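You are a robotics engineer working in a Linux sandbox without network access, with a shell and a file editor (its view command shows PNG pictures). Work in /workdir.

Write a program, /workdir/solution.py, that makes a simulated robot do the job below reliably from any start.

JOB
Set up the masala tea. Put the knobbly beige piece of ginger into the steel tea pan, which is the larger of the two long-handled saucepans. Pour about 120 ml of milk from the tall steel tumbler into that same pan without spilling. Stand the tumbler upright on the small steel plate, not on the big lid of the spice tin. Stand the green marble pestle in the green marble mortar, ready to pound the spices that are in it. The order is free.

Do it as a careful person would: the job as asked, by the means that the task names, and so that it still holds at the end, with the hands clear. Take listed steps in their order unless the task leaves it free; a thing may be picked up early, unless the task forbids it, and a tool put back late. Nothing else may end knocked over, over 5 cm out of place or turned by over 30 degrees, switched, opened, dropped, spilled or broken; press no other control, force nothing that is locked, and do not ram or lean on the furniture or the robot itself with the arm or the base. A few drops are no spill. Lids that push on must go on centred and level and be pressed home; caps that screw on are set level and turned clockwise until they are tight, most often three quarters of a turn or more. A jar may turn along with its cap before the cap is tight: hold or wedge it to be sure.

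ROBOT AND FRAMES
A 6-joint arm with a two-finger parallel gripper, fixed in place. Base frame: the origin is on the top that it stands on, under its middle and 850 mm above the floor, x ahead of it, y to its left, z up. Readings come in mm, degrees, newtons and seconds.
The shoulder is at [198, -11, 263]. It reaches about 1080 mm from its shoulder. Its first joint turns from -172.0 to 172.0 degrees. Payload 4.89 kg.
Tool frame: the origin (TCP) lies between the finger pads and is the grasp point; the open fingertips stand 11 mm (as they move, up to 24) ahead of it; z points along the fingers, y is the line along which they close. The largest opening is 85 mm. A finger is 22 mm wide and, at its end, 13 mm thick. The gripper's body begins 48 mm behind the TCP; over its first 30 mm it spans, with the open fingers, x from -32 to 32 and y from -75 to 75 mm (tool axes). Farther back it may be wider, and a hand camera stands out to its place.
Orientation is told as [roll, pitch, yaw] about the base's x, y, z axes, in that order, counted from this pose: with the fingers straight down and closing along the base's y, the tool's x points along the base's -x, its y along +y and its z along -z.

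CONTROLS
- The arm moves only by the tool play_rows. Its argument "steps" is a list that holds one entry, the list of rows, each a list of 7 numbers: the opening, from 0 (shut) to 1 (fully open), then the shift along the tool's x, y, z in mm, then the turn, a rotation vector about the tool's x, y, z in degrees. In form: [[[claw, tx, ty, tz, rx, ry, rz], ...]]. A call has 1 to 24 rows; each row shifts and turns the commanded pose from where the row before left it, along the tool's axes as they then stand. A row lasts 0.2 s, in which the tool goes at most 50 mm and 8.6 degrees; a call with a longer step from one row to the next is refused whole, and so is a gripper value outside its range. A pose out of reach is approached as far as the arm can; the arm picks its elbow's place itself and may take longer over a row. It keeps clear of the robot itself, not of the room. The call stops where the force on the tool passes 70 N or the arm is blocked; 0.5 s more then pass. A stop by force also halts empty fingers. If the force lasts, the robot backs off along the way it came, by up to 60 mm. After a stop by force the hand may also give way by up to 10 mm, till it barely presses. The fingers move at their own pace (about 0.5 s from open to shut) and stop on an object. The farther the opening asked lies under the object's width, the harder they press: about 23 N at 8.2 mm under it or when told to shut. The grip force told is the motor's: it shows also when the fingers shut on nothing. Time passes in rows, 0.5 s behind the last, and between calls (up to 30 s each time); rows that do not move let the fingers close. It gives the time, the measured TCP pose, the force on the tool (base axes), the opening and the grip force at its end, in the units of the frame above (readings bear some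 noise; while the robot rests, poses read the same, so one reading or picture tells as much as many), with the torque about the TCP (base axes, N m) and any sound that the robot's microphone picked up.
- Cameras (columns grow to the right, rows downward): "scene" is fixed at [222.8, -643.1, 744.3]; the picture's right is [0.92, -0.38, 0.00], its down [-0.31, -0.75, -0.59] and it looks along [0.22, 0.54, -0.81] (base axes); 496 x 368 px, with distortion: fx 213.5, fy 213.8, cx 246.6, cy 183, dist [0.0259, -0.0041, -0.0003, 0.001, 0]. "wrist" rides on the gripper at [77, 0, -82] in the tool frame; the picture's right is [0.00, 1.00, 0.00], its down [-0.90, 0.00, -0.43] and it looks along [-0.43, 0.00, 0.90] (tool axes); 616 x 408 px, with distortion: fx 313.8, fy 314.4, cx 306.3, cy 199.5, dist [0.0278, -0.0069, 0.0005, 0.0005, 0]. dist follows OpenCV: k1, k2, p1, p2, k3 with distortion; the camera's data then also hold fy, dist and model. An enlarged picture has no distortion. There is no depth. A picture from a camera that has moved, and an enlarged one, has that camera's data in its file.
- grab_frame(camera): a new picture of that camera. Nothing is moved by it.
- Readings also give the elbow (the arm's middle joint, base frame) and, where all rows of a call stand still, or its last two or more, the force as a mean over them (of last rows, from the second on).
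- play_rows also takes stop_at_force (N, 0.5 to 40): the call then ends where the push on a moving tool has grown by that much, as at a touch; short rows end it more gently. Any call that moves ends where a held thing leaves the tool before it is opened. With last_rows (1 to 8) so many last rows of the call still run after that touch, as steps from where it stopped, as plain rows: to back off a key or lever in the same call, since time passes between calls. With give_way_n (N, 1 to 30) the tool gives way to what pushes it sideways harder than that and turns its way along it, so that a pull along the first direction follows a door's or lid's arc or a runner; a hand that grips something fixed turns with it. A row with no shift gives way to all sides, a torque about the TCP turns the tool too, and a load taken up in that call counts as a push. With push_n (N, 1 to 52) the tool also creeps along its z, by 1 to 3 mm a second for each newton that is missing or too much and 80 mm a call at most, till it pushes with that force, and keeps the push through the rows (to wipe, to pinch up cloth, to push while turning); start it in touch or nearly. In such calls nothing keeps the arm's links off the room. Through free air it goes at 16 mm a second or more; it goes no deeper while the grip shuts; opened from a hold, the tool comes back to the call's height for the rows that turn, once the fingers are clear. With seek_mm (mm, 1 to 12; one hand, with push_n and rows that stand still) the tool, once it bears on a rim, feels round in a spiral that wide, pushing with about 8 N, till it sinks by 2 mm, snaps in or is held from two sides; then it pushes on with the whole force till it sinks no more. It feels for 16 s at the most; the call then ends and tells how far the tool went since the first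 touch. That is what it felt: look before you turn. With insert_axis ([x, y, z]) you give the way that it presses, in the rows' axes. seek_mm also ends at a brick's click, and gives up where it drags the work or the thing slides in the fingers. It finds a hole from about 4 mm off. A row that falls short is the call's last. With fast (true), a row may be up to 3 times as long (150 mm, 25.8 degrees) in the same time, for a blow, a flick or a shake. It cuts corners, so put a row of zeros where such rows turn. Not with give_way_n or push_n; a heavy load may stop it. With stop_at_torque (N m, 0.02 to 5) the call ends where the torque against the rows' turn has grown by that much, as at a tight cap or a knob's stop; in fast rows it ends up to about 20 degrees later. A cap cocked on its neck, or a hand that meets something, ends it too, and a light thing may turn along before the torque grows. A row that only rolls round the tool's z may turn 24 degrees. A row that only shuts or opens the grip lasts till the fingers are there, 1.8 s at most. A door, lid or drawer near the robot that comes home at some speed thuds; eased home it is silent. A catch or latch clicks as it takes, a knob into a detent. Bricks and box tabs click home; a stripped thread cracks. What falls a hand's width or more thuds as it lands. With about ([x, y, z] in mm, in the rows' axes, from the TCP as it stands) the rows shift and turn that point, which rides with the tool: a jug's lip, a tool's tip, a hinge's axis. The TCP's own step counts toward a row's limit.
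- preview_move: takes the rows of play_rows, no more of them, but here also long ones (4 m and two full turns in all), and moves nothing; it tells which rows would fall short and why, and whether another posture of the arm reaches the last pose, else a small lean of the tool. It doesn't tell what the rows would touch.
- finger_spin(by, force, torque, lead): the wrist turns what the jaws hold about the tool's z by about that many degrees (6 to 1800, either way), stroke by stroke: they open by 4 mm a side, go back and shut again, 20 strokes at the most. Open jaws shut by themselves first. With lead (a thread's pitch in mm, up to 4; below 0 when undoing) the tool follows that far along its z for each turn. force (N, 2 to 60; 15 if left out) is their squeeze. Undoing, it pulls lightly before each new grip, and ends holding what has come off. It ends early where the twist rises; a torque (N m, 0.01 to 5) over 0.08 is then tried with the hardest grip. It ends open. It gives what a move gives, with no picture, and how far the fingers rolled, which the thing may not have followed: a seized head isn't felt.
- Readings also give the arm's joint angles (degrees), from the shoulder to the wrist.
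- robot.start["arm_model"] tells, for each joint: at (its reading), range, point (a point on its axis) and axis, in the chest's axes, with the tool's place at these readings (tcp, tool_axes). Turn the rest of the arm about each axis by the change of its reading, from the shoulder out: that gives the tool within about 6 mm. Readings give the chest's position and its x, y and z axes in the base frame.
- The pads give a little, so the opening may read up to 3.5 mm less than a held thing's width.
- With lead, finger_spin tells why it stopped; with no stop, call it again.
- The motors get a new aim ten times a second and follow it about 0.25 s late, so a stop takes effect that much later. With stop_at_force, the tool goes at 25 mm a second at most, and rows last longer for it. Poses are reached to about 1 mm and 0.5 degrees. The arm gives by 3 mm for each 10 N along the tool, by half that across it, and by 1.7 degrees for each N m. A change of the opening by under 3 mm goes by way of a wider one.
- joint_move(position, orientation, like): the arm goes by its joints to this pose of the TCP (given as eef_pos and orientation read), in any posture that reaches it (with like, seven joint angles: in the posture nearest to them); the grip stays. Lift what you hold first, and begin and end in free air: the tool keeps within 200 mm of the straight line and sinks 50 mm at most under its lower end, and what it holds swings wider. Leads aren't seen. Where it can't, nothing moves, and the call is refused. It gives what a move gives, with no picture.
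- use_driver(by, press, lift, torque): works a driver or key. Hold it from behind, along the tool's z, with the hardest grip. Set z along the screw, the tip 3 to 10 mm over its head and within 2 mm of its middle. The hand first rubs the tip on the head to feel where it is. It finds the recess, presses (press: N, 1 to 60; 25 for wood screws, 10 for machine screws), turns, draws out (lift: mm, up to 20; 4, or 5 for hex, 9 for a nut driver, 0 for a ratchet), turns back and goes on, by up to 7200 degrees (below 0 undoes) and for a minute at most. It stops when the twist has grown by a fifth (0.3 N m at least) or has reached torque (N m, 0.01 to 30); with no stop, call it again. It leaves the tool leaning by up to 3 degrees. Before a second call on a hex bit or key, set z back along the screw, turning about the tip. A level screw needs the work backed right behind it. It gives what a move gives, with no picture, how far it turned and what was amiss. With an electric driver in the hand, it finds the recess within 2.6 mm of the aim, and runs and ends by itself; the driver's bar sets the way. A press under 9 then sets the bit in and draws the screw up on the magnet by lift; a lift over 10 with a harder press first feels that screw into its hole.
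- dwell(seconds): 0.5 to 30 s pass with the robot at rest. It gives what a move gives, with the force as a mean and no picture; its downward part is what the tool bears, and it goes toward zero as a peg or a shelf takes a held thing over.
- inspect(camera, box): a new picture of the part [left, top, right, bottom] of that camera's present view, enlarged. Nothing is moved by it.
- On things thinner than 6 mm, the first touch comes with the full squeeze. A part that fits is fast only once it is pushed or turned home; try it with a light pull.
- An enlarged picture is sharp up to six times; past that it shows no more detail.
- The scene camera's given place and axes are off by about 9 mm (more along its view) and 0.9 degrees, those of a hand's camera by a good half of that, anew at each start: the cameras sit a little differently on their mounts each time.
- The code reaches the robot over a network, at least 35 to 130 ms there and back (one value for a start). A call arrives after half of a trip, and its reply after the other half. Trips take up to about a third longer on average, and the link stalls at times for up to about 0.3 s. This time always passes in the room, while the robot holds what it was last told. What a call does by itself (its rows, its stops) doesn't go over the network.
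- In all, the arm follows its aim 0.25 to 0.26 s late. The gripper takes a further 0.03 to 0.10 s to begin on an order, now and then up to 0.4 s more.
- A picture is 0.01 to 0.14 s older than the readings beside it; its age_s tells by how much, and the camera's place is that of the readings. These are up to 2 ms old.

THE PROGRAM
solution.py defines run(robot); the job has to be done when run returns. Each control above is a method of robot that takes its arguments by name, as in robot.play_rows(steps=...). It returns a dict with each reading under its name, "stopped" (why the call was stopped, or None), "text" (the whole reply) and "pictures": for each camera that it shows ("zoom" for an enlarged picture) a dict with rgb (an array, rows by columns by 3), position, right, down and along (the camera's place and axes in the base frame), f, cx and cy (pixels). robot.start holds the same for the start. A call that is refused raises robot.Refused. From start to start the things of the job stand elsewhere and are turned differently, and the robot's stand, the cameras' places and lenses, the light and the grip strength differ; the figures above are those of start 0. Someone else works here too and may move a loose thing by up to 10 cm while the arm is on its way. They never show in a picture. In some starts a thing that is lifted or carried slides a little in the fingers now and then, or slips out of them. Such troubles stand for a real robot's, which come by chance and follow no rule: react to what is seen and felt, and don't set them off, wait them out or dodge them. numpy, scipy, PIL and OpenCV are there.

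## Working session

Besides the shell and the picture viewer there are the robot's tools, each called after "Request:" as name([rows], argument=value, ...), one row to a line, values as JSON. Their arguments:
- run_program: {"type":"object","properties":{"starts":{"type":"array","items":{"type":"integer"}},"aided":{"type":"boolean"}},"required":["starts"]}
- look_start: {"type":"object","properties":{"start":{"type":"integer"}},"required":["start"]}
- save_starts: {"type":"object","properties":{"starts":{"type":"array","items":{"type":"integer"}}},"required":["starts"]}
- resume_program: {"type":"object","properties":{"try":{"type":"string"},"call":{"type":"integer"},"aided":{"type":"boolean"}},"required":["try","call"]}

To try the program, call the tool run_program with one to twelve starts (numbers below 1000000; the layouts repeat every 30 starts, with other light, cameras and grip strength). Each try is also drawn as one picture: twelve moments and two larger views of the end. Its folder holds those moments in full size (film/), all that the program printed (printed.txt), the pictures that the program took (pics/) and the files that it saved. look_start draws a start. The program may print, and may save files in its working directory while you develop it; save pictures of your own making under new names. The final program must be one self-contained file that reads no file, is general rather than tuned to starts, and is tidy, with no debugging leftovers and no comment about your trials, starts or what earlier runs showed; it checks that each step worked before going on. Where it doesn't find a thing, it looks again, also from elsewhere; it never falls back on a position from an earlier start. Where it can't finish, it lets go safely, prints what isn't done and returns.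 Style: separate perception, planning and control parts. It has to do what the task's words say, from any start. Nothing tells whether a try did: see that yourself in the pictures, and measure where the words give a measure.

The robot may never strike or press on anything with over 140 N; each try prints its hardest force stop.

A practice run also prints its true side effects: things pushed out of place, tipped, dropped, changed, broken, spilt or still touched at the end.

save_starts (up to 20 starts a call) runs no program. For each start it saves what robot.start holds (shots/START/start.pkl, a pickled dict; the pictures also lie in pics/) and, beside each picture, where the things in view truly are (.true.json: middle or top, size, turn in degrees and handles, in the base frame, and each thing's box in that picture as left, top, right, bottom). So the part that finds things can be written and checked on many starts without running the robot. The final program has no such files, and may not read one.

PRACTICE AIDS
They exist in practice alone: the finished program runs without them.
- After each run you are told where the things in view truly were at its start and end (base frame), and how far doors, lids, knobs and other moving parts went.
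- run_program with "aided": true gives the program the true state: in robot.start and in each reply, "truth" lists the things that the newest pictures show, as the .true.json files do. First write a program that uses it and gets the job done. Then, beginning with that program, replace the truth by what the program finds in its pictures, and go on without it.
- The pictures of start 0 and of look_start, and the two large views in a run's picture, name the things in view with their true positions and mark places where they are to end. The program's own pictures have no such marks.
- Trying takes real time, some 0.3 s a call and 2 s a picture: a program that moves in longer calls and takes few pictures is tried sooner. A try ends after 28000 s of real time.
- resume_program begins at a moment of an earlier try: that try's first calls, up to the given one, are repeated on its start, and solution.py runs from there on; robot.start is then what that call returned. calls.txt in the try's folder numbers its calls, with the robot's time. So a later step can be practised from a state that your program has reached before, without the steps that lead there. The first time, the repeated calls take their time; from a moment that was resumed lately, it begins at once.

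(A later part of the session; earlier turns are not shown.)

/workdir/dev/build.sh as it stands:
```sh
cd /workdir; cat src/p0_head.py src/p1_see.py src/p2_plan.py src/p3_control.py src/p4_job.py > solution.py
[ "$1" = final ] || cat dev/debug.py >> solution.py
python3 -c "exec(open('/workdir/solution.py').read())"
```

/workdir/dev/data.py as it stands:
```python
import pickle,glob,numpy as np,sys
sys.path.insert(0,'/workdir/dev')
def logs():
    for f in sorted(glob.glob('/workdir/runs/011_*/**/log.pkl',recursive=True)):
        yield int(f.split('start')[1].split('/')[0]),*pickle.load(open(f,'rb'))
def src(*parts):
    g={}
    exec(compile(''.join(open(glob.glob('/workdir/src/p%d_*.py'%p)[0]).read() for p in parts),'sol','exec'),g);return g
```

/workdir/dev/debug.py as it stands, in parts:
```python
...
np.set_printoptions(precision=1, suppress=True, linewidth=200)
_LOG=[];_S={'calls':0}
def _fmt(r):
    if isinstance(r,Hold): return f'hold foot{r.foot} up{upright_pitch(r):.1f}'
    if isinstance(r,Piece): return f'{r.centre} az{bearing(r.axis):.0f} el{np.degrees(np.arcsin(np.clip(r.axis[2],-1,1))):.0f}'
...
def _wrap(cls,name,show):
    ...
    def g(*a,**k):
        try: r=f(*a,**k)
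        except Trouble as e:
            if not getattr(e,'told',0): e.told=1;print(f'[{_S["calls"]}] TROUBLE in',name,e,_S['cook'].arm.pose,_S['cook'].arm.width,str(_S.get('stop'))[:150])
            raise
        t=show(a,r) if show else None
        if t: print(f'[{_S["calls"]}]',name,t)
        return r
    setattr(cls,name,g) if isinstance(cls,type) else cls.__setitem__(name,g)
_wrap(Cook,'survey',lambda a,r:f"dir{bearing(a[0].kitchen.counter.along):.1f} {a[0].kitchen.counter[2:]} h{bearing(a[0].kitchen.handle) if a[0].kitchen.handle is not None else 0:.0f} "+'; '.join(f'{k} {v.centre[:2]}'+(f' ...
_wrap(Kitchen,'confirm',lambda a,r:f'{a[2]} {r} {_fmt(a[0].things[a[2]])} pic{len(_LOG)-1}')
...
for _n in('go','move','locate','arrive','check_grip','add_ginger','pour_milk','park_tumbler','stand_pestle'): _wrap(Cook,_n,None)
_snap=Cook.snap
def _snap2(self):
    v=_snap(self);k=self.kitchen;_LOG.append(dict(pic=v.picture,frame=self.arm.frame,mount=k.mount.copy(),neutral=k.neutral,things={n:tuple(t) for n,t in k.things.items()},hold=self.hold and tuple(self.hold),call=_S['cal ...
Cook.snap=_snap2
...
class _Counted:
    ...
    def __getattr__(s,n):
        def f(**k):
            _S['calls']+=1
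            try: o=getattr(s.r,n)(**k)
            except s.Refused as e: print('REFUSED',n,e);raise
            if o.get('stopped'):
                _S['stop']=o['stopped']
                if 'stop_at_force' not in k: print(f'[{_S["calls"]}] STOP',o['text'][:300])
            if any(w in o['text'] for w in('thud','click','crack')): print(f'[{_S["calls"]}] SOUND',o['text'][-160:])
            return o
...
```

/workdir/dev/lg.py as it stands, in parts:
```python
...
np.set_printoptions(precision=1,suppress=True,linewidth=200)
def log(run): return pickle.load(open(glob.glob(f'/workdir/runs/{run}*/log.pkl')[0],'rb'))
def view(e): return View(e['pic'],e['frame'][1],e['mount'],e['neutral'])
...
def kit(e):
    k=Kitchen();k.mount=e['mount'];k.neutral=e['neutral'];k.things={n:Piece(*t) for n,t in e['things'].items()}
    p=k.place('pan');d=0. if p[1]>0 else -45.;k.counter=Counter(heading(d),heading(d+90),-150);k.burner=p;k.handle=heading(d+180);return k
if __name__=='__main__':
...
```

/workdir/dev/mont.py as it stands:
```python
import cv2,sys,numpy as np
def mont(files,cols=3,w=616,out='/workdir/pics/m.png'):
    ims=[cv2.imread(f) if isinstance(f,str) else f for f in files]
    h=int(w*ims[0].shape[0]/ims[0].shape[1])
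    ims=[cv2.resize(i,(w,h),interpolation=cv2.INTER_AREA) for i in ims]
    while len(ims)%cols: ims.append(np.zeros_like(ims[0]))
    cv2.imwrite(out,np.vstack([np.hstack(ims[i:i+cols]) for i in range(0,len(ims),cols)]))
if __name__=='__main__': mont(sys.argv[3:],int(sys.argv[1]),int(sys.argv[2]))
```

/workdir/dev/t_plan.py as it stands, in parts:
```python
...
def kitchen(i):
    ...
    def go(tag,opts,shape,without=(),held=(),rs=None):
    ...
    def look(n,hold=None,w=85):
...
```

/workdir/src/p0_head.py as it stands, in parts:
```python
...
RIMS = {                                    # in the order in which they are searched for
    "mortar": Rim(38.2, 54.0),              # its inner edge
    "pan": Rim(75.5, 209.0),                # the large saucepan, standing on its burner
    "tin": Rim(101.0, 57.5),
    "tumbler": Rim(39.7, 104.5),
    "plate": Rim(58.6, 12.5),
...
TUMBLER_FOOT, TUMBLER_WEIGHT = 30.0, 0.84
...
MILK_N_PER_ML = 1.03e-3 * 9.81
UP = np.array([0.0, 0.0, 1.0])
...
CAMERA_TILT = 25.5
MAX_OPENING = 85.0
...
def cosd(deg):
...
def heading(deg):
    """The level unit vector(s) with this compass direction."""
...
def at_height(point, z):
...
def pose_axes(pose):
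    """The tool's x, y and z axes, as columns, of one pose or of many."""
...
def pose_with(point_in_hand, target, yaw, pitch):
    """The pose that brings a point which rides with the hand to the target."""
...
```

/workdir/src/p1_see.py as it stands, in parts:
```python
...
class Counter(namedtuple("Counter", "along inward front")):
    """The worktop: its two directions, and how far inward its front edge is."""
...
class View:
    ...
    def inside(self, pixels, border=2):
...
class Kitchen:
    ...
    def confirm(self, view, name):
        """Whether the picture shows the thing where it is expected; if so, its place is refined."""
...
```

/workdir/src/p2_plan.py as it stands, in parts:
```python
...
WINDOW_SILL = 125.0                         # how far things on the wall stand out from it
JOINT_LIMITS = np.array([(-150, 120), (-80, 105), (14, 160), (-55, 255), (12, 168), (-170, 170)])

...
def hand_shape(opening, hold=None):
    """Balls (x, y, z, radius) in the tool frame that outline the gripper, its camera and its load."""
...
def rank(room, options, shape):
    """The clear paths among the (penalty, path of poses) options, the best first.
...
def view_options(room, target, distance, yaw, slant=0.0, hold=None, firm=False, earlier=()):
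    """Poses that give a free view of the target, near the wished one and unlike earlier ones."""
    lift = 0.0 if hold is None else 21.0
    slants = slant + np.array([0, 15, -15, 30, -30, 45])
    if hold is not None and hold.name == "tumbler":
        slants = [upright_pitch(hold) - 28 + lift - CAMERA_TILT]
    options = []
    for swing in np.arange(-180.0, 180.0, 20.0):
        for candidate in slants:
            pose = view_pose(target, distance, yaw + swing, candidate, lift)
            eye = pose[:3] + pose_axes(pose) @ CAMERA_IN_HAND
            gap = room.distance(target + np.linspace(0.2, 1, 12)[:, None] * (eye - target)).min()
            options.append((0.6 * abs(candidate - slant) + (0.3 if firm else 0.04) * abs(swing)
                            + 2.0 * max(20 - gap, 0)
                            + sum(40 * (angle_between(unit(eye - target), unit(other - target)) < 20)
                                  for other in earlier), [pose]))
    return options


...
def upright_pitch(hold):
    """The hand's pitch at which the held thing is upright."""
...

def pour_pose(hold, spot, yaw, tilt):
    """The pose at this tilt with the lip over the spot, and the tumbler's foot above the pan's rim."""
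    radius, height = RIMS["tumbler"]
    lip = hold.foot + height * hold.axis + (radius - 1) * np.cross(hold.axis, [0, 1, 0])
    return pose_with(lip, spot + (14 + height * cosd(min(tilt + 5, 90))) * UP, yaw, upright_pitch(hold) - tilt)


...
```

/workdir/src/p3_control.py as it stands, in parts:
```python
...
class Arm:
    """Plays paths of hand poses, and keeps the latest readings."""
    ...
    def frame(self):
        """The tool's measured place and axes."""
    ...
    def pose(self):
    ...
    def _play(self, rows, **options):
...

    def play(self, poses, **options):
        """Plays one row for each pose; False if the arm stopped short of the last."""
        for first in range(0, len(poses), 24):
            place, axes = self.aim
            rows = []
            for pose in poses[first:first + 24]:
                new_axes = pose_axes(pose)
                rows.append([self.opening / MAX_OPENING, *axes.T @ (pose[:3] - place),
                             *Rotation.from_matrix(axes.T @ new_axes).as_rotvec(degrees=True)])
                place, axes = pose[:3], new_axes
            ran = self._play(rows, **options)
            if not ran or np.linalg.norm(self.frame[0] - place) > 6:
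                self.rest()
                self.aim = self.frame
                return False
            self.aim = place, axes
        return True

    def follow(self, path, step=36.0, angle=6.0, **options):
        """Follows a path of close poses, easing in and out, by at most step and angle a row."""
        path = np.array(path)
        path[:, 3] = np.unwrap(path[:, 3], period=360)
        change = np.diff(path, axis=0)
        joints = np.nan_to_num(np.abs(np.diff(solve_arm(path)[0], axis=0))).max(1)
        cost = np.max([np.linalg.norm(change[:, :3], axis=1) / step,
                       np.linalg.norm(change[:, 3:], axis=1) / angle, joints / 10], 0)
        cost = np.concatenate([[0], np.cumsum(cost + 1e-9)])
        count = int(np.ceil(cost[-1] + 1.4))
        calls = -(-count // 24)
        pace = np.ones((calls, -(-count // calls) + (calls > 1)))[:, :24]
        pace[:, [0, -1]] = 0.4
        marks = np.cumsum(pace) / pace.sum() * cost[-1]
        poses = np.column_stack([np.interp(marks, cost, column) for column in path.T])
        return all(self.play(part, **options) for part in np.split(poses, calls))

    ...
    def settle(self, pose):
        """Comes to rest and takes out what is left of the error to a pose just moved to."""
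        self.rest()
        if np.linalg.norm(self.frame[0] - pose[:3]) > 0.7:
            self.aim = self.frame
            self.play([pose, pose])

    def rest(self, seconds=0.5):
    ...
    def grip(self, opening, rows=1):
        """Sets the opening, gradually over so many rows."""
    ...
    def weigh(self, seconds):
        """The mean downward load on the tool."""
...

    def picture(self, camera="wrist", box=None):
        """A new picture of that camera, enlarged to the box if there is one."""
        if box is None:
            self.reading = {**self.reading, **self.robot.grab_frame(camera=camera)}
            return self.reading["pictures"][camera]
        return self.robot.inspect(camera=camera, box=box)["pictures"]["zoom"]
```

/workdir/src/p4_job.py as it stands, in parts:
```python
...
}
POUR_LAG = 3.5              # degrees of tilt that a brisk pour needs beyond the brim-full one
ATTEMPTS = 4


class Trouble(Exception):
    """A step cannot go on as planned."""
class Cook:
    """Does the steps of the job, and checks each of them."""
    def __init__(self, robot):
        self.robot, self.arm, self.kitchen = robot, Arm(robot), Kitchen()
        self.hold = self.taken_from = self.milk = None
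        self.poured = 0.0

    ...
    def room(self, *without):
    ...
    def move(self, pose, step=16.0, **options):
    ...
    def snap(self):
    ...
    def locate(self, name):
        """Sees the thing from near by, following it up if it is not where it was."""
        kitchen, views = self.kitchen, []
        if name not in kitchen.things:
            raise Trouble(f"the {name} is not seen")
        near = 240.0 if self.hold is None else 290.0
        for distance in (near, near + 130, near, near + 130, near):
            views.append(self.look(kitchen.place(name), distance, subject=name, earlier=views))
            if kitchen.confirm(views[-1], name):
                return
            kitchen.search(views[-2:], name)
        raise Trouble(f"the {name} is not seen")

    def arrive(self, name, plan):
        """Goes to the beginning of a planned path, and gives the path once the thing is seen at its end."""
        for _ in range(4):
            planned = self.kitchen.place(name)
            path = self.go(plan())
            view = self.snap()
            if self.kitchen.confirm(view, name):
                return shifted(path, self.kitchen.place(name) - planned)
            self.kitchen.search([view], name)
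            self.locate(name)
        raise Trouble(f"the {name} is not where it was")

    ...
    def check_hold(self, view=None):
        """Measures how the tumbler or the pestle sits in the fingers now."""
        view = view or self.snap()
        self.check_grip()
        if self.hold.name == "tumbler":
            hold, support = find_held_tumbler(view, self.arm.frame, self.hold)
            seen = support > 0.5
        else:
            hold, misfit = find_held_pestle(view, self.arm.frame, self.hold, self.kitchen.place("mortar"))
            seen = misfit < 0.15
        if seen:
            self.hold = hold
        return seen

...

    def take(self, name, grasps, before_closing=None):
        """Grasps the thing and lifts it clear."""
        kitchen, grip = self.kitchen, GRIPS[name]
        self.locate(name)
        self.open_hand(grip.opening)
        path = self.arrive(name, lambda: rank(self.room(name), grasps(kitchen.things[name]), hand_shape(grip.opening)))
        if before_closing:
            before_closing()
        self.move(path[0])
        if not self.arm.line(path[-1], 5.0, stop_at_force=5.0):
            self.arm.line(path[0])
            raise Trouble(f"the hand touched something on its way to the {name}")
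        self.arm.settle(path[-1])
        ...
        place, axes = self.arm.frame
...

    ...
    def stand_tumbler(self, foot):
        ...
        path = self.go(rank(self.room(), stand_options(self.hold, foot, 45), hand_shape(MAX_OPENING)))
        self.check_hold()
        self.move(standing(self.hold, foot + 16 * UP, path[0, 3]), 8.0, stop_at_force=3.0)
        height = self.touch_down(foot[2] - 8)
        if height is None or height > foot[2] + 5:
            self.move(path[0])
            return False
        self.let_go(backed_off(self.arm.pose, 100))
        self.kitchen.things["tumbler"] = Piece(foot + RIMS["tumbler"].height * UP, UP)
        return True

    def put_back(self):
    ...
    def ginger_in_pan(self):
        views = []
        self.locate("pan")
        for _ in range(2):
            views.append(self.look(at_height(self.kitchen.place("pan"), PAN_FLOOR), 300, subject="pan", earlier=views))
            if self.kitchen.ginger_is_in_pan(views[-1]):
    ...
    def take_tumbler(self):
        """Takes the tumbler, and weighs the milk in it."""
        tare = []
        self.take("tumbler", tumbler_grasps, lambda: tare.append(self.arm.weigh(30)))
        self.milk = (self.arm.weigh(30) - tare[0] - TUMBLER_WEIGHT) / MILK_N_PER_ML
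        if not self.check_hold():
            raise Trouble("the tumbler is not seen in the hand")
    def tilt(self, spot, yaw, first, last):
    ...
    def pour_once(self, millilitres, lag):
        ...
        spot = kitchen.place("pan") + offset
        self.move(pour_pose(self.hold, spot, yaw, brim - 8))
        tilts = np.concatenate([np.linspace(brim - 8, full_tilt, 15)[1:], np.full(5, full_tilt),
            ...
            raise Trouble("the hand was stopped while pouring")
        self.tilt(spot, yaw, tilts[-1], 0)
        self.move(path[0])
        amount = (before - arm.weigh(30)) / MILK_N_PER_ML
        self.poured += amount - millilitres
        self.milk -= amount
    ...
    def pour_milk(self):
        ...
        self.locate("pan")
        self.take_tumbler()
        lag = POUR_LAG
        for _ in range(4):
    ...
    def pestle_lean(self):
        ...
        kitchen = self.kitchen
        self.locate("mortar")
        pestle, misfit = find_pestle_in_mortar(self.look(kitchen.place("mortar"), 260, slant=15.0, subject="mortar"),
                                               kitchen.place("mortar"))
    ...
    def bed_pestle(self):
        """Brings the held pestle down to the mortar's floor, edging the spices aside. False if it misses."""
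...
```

View /workdir/pics/m.png

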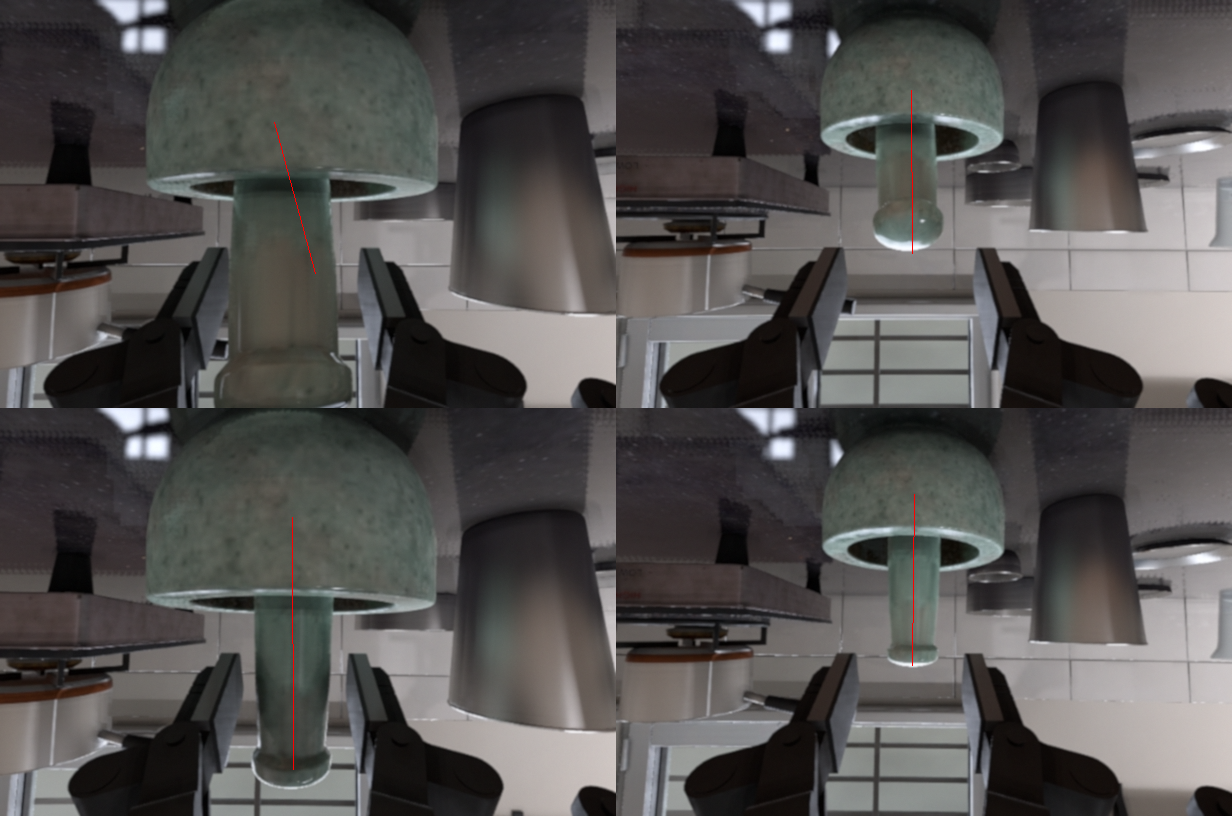

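```bash
cd /workdir; grep -n "held_tumbler" runs/012*/printed.txt | cut -c1-150; python3 - <<'E'
p='src/p3_control.py';s=open(p).read()
a=s.index('    def play(self');b=s.index('    def follow')
s=s[:a]+'''    def play(self, poses, **options):
        """Plays one row for each pose; False if the arm stopped short of the last."""
        for first in range(0, len(poses), 24):
            aims = [self.aim] + [(pose[:3], pose_axes(pose)) for pose in poses[first:first + 24]]
            rows = [[self.opening / MAX_OPENING, *axes.T @ (new_place - place),
                     *Rotation.from_matrix(axes.T @ new_axes).as_rotvec(degrees=True)]
                    for (place, axes), (new_place, new_axes) in zip(aims, aims[1:])]
            ran = self._play(rows, **options)
            self.aim = aims[-1]
            if not ran or self.miss(self.aim).max() > 2:
                self.rest()
                distance, angle = self.miss(self.aim)
                self.take_aim(min(aims, key=lambda aim: self.miss(aim) @ [1, 3])[1])
                if not ran or distance > 20 or angle > 5:
                    return False
        return True

    def miss(self, aim):
        """How far the tool is from a frame: the distance and the angle."""
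        place, axes = self.frame
        return np.array([np.linalg.norm(place - aim[0]), np.degrees(Rotation.from_matrix(axes.T @ aim[1]).magnitude())])

    def take_aim(self, axes):
        """Goes on from where the tool is; with these commanded axes, unless it is turned off them."""
        self.aim = self.frame[0], axes
        if self.miss(self.aim)[1] > 1.0:
            self.aim = self.frame

'''+s[b:]
s=s.replace('''        if np.linalg.norm(self.frame[0] - pose[:3]) > 0.7:
            self.aim = self.frame
''','''        if np.linalg.norm(self.frame[0] - pose[:3]) > 0.7:
            self.take_aim(self.aim[1])
''')
a=s.index('    def picture(')
s=s[:a]+'''    def picture(self, camera="wrist"):
        self.reading = {**self.reading, **self.robot.grab_frame(camera=camera)}
        return self.reading["pictures"][camera]

'''
open(p,'w').write(s)

p='src/p2_plan.py';s=open(p).read()
s=s.replace("slants = [upright_pitch(hold) - 28 + lift - CAMERA_TILT]","slants = [upright_pitch(hold) - CARRY_TILT + lift - CAMERA_TILT]")
s=s.replace("JOINT_LIMITS = ","CARRY_TILT = 28.0                           # a tilt of the tumbler that lets the camera see past it\nJOINT_LIMITS = ")
a=s.index('def pour_pose')
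s=s[:a]+'''def lip_of(hold):
    """The point in the hand where the milk leaves the tumbler."""
    radius, height = RIMS["tumbler"]
    return hold.foot + height * hold.axis + (radius - 1) * np.cross(hold.axis, [0, 1, 0])


def pour_pose(hold, spot, yaw, tilt):
    """The pose at this tilt with the lip over the spot, and the tumbler's foot above the pan's rim."""
    rise = 14 + RIMS["tumbler"].height * cosd(min(tilt + 5, 90))
    return pose_with(lip_of(hold), spot + rise * UP, yaw, upright_pitch(hold) - tilt)


def pour_options(hold, pan, tilt):
    """Pours from any side, beginning far enough back to see the pan.

    Best with the lip past the pan's middle, so that drips fall inside.
    """
    options = []
    for yaw in np.arange(0.0, 360.0, 6.0):
        back = pour_pose(hold, pan - 150 * heading(yaw) + 20 * UP, yaw, CARRY_TILT)
        for ahead in (18, 9, 0, -10, -20):
            pour = [pour_pose(hold, pan + ahead * heading(yaw), yaw, t) for t in np.linspace(CARRY_TILT, tilt, 4)]
            options.append((0.6 * (18 - ahead), [*np.linspace(back, pour[0], 4)[:-1], *pour]))
    return options

'''
open(p,'w').write(s)

p='src/p4_job.py';s=open(p).read()
s=s.replace('POUR_LAG = 3.5 ','POUR_LAG = 2.0 ')
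s=s.replace("self.hold = self.taken_from = self.milk = None","self.hold = self.taken_from = self.milk = self.tare = None")
s=s.replace('''            views.append(self.look(kitchen.place(name), distance, subject=name, earlier=views))
            if kitchen.confirm(views[-1], name):
                return
''','''            views.append(self.look(kitchen.place(name), distance, subject=name, earlier=views))
            if kitchen.confirm(views[-1], name):
                return views[-1]
''')
s=s.replace('''    def arrive(self, name, plan):
        """Goes to the beginning of a planned path, and gives the path once the thing is seen at its end."""
        for _ in range(4):
            planned = self.kitchen.place(name)
            path = self.go(plan())
            view = self.snap()
''','''    def arrive(self, name, plan, weigh=False):
        """Goes to the beginning of a planned path, and gives the path once the thing is seen at its end."""
        for _ in range(4):
            planned = self.kitchen.place(name)
            path = self.go(plan())
            if weigh:
                self.tare = self.arm.weigh(WEIGHING)
            view = self.snap()
''')
s=s.replace("ATTEMPTS = 4\n","WEIGHING = 30.0             # seconds\nATTEMPTS = 4\n")
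s=s.replace('''    def take(self, name, grasps, before_closing=None):''','''    def take(self, name, grasps, weigh=False):''')
s=s.replace('''        path = self.arrive(name, lambda: rank(self.room(name), grasps(kitchen.things[name]), hand_shape(grip.opening)))
        if before_closing:
            before_closing()
''','''        shape = hand_shape(grip.opening)
        path = self.arrive(name, lambda: rank(self.room(name), grasps(kitchen.things[name]), shape), weigh)
''')
s=s.replace('''        tare = []
        self.take("tumbler", tumbler_grasps, lambda: tare.append(self.arm.weigh(30)))
        self.milk = (self.arm.weigh(30) - tare[0] - TUMBLER_WEIGHT) / MILK_N_PER_ML
''','''        self.take("tumbler", tumbler_grasps, weigh=True)
        self.milk = (self.arm.weigh(WEIGHING) - self.tare - TUMBLER_WEIGHT) / MILK_N_PER_ML
''')
a=s.index('        for _ in range(4):\n            path = self.go(rank(self.room(), pour_options');b=s.index('        self.move(pour_pose(self.hold, spot, yaw, brim - 8))')
s=s[:a]+'''        self.check_hold()
        path = self.arrive("pan", lambda: rank(self.room(), pour_options(self.hold, kitchen.place("pan"), full_tilt + 3),
                                               hand_shape(arm.width, self.hold)), weigh=True)
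        yaw = path[0, 3]
        spot = at_height(path[-1, :3] + pose_axes(path[-1]) @ lip_of(self.hold), RIMS["pan"].height)
        self.check_hold()
        self.tilt(spot, yaw, CARRY_TILT, brim - 12)
        if not self.check_hold():
            raise Trouble("the tumbler is not seen in the hand")
'''+s[b:]
s=s.replace('''        self.tilt(spot, yaw, tilts[-1], 0)
        self.move(path[0])
        amount = (before - arm.weigh(30)) / MILK_N_PER_ML
''','''        self.tilt(spot, yaw, tilts[-1], CARRY_TILT)
        arm.rest(2.0)
        self.move(path[0])
        amount = (self.tare - arm.weigh(WEIGHING)) / MILK_N_PER_ML
''')
s=s.replace('''        self.locate("pan")
        self.take_tumbler()
''','''        self.take_tumbler()
''')
s=s.replace('''            self.locate("mortar")
            if self.bed_pestle():''','''            self.check_hold(self.locate("mortar"))
            if self.bed_pestle():''')
s=s.replace('seen = misfit < 0.15','seen = misfit < 0.2')
open(p,'w').write(s)
E
cat dev/t_plan.py
```

```text
97:[365] find_held_tumbler hold foot[-67.8  -0.   14.9] up79.8 0.95 pic107
99:[370] find_held_tumbler hold foot[-67.9  -0.   14.6] up79.9 0.83 pic108
100:[374] find_held_tumbler hold foot[-67.8  -0.   14.3] up80.2 0.79 pic109
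104:[386] find_held_tumbler hold foot[-68.2  -0.   15. ] up79.9 0.89 pic111
112:[424] find_held_tumbler hold foot[-67.2  -0.   14.5] up80.1 0.99 pic119
114:[429] find_held_tumbler hold foot[-67.5  -0.   14.7] up79.9 0.85 pic120
115:[433] find_held_tumbler hold foot[-67.4  -0.   13.7] up80.5 0.82 pic121
118:[442] find_held_tumbler hold foot[-67.3  -0.   14.9] up79.8 0.86 pic123
119:[446] find_held_tumbler hold foot[-64.1  -0.   29.4] up70.8 0.79 pic124
122:[455] find_held_tumbler hold foot[-63.7  -0.   26.4] up72.0 0.94 pic126
123:[459] find_held_tumbler hold foot[-64.3  -0.   25.2] up72.7 0.90 pic127
127:[472] find_held_tumbler hold foot[-64.3  -0.   26.3] up72.3 0.90 pic129
import sys,json,time;sys.path.insert(0,'/workdir/dev')
from data import *
globals().update(src(0,1,2))
np.set_printoptions(precision=0,suppress=True,linewidth=200)
def kitchen(i):
    T={x['name']:x for x in json.load(open(f'/workdir/shots/{i}/pics/000_scene.true.json'))['things']}
    k=Kitchen();p=T['steel tea pan'];b=np.array(p['centre'])-78*heading(p['yaw']);d=0. if b[1]>0 else -45.
    k.counter=Counter(heading(d),heading(d+90),-150);k.burner=at_height(b,209);k.handle=heading(p['yaw'])
    k.things['pan']=Piece(k.burner,UP)
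    for n,m in(('tumbler','tall steel tumbler'),('plate','small steel plate'),('mortar','marble mortar')): k.things[n]=Piece(at_height(T[m]['centre'],RIMS[n].height),UP)
    k.things['ginger']=Piece(at_height(T['ginger piece']['centre'],7),heading(T['ginger piece']['yaw']))
    k.things['pestle']=Piece(at_height(T['marble pestle']['centre'],15.4),heading(T['marble pestle']['yaw']))
    k.things['cup']=Piece(k.stove_point(-440,-30)+30.5*UP,UP);k.things['tin']=Piece(k.stove_point(-510,185)+57*UP,UP)
    return k
def hold_of(name,pose,foot,axis):
    A=pose_axes(pose);return Hold(name,A.T@(foot-pose[:3]),A.T@axis)
def choose(room,start,opts,shape,rr=None,rs=None):
    return first_reachable(rr or room,start,rank(room,opts,shape),shape if rs is None else rs)
def sim(k,say=print):
    st=dict(pose=make_pose((161,-408,438),180,0));out=[]
    def go(tag,opts,shape,without=(),held=(),rs=None):
        r=choose(Room(k,without+held),st['pose'],opts,shape,Room(k,held),rs)
        if r is None: out.append(f'{tag} FAIL');return None
        path,route=r;J=solve_arm(path)[0]
        out.append(f"{tag} y{wrap(path[-1,3]):.0f} p{path[-1,4]:.0f} g{Room(k,without+held).clearance(path,shape).min():.0f}/{Room(k,held).clearance(route,shape if rs is None else rs).min():.0f} e{J[:,2].min():.0f}"+(f' z{path[-1,2]:.0f}' if tag=='rel' else ''))
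        st['pose']=path[0];return path
    def look(n,hold=None,w=85):
        r=choose(Room(k,(hold.name,) if hold else ()),st['pose'],view_options(Room(k,(n,)),k.place(n),250 if hold is None else 300,st['pose'][3],hold=hold),hand_shape(w,hold))
        if r is None: out.append('look %s FAIL'%n)
        else: st['pose']=r[0][0]
    look('pan');look('ginger')
    p=go('gin',ginger_grasps(k.things['ginger']),hand_shape(46),('ginger',))
    if p is not None:
        h=hold_of('ginger',p[-1],k.place('ginger'),UP);st['pose']=p[0]
        go('rel',ginger_releases(k.place('pan'),h),hand_shape(36,h),(),('ginger',));del k.things['ginger']
    look('tumbler')
    p=go('tum',tumbler_grasps(k.things['tumbler']),hand_shape(85),('tumbler',))
    if p is not None:
        h=hold_of('tumbler',p[-1],at_height(k.place('tumbler'),0),UP);st['pose']=shifted(p[-1],40*UP);del k.things['tumbler']
        q=go('pour',pour_options(h,k.place('pan'),74),hand_shape(71,h))
        if q is not None: out[-1]+=' a%.0f'%((q[1,:3]+44*heading(q[1,3])-k.place('pan'))@heading(q[1,3]))
        look('plate',h,71)
        q=go('plate',stand_options(h,at_height(k.place('plate'),2),45),hand_shape(85),rs=hand_shape(72,h))
        if q is not None: st['pose']=q[-1]
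        k.things['tumbler']=Piece(at_height(k.place('plate'),106),UP)
    look('pestle');pe=k.things['pestle']
    p=go('pes',pestle_grasps(pe),hand_shape(39),('pestle',))
    if p is not None:
        out[-1]+=' s%.0f'%((p[-1,:3]-pe.centre)@pe.axis);h=hold_of('pestle',p[-1],pe.centre-50.5*pe.axis,pe.axis);del k.things['pestle'];look('mortar',h,30)
        go('mor',stand_options(h,at_height(k.place('mortar'),17),75),hand_shape(44),rs=hand_shape(30,h))
    return out
def jolt(k,rng):
    n=rng.choice(['ginger','tumbler','plate','mortar','pestle']);R={'ginger':15,'tumbler':42,'plate':60,'mortar':54,'pestle':52}[n]
    for _ in range(100):
        c=k.place(n)+rng.uniform(40,100)*heading(rng.uniform(0,360))
        if Room(k,(n,)).distance(at_height(c,8))>R+8 and k.counter.holds(c,R*.6):
            k.things[n]=Piece(c,turn([0,0,rng.uniform(-30,30)])@k.things[n].axis);return n
if __name__=='__main__':
  rng=np.random.default_rng(int(sys.argv[1]))
  for i in range(30):
    t=time.time();k=kitchen(i);n=jolt(k,rng) if int(sys.argv[1]) else '';o=' | '.join(sim(k))
    if 'FAIL' in o or (not n and i in(0,24,28)): print(i,n,o,round(time.time()-t))
```

```bash
cd /workdir; python3 - <<'E'
p='dev/debug.py';s=open(p).read()
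s=s.replace("_LOG=[];_S={'calls':0}","_LOG=[];_S={'calls':0}\ndef _p(*a):\n    with open('dbg.txt','a') as f: print(*a,file=f)")
s=s.replace("e.told=1;print(","e.told=1;_p(").replace("if t: print(","if t: _p(").replace("print('REFUSED'","_p('REFUSED'").replace("in k: print(","in k: _p(").replace("'crack')): print(","'crack')): _p(")
s=s.replace("_snap=Cook.snap","""_ta=Arm.take_aim
def _ta2(self,axes):
    if not self.reading.get('stopped') and not _S.get('last_stop') and (self.miss(self.aim)>[2.5,1]).any(): _p(f'[{_S["calls"]}] miss',self.miss(self.aim),self.pose)
    _ta(self,axes)
Arm.take_aim=_ta2
_snap=Cook.snap""")
s=s.replace("            if o.get('stopped'):","            if n=='play_rows': _S['last_stop']=o.get('stopped')\n            if o.get('stopped'):")
s=s.replace("{a[0].kitchen.counter[2:]}","{a[0].kitchen.counter[2]:.0f}")
s=s.replace("truth=self.arm.reading.get('truth')","counter=k.counter and tuple(k.counter),burner=k.burner,handle=k.handle,width=self.arm.width")
open(p,'w').write(s)
p='dev/lg.py';s=open(p).read()
s=s.replace("    p=k.place('pan');d=","    if e.get('counter'):\n        k.counter=Counter(*e['counter']);k.burner=e['burner'];k.handle=e['handle'];return k\n    p=k.place('pan');d=")
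s=s.replace("f'/workdir/runs/{run}*/log.pkl')[0]","f'/workdir/runs/*_start{run}/log.pkl')[-1]").replace("glob.glob(","sorted(glob.glob(").replace("log.pkl')[-1]","log.pkl'))[-1]")
open(p,'w').write(s)
E
sed -i "s/(q\[1,:3\]+44\*heading(q\[1,3\])-k.place('pan'))/(q[-1,:3]+pose_axes(q[-1])@lip_of(h)-k.place('pan'))/" dev/t_plan.py
sh dev/build.sh; python3 dev/t_plan.py 0; nproc
```

```text
0  gin y-157 p0 g66/60 e38 | rel y0 p25 g15/48 e37 z188 | tum y18 p80 g31/46 e119 | pour y-30 p6 g14/30 e29 a9 | plate y72 p80 g39/34 e110 | pes y156 p35 g59/49 e39 s25 | mor y144 p-55 g23/49 e134 5
24  gin y127 p-24 g41/45 e33 | rel y-30 p15 g11/37 e31 z179 | tum y138 p80 g49/44 e82 | pour y-30 p6 g14/30 e29 a9 | plate y72 p80 g39/33 e110 | pes y135 p28 g75/49 e42 s25 | mor y-120 p-62 g24/49 e48 5
28  gin y112 p0 g36/60 e70 | rel y0 p25 g15/38 e37 z188 | tum y36 p80 g62/42 e95 | pour y-30 p6 g14/30 e29 a9 | plate y72 p80 g39/34 e106 | pes y-121 p42 g16/19 e94 s35 | mor y0 p-48 g32/49 e52 13
2
```

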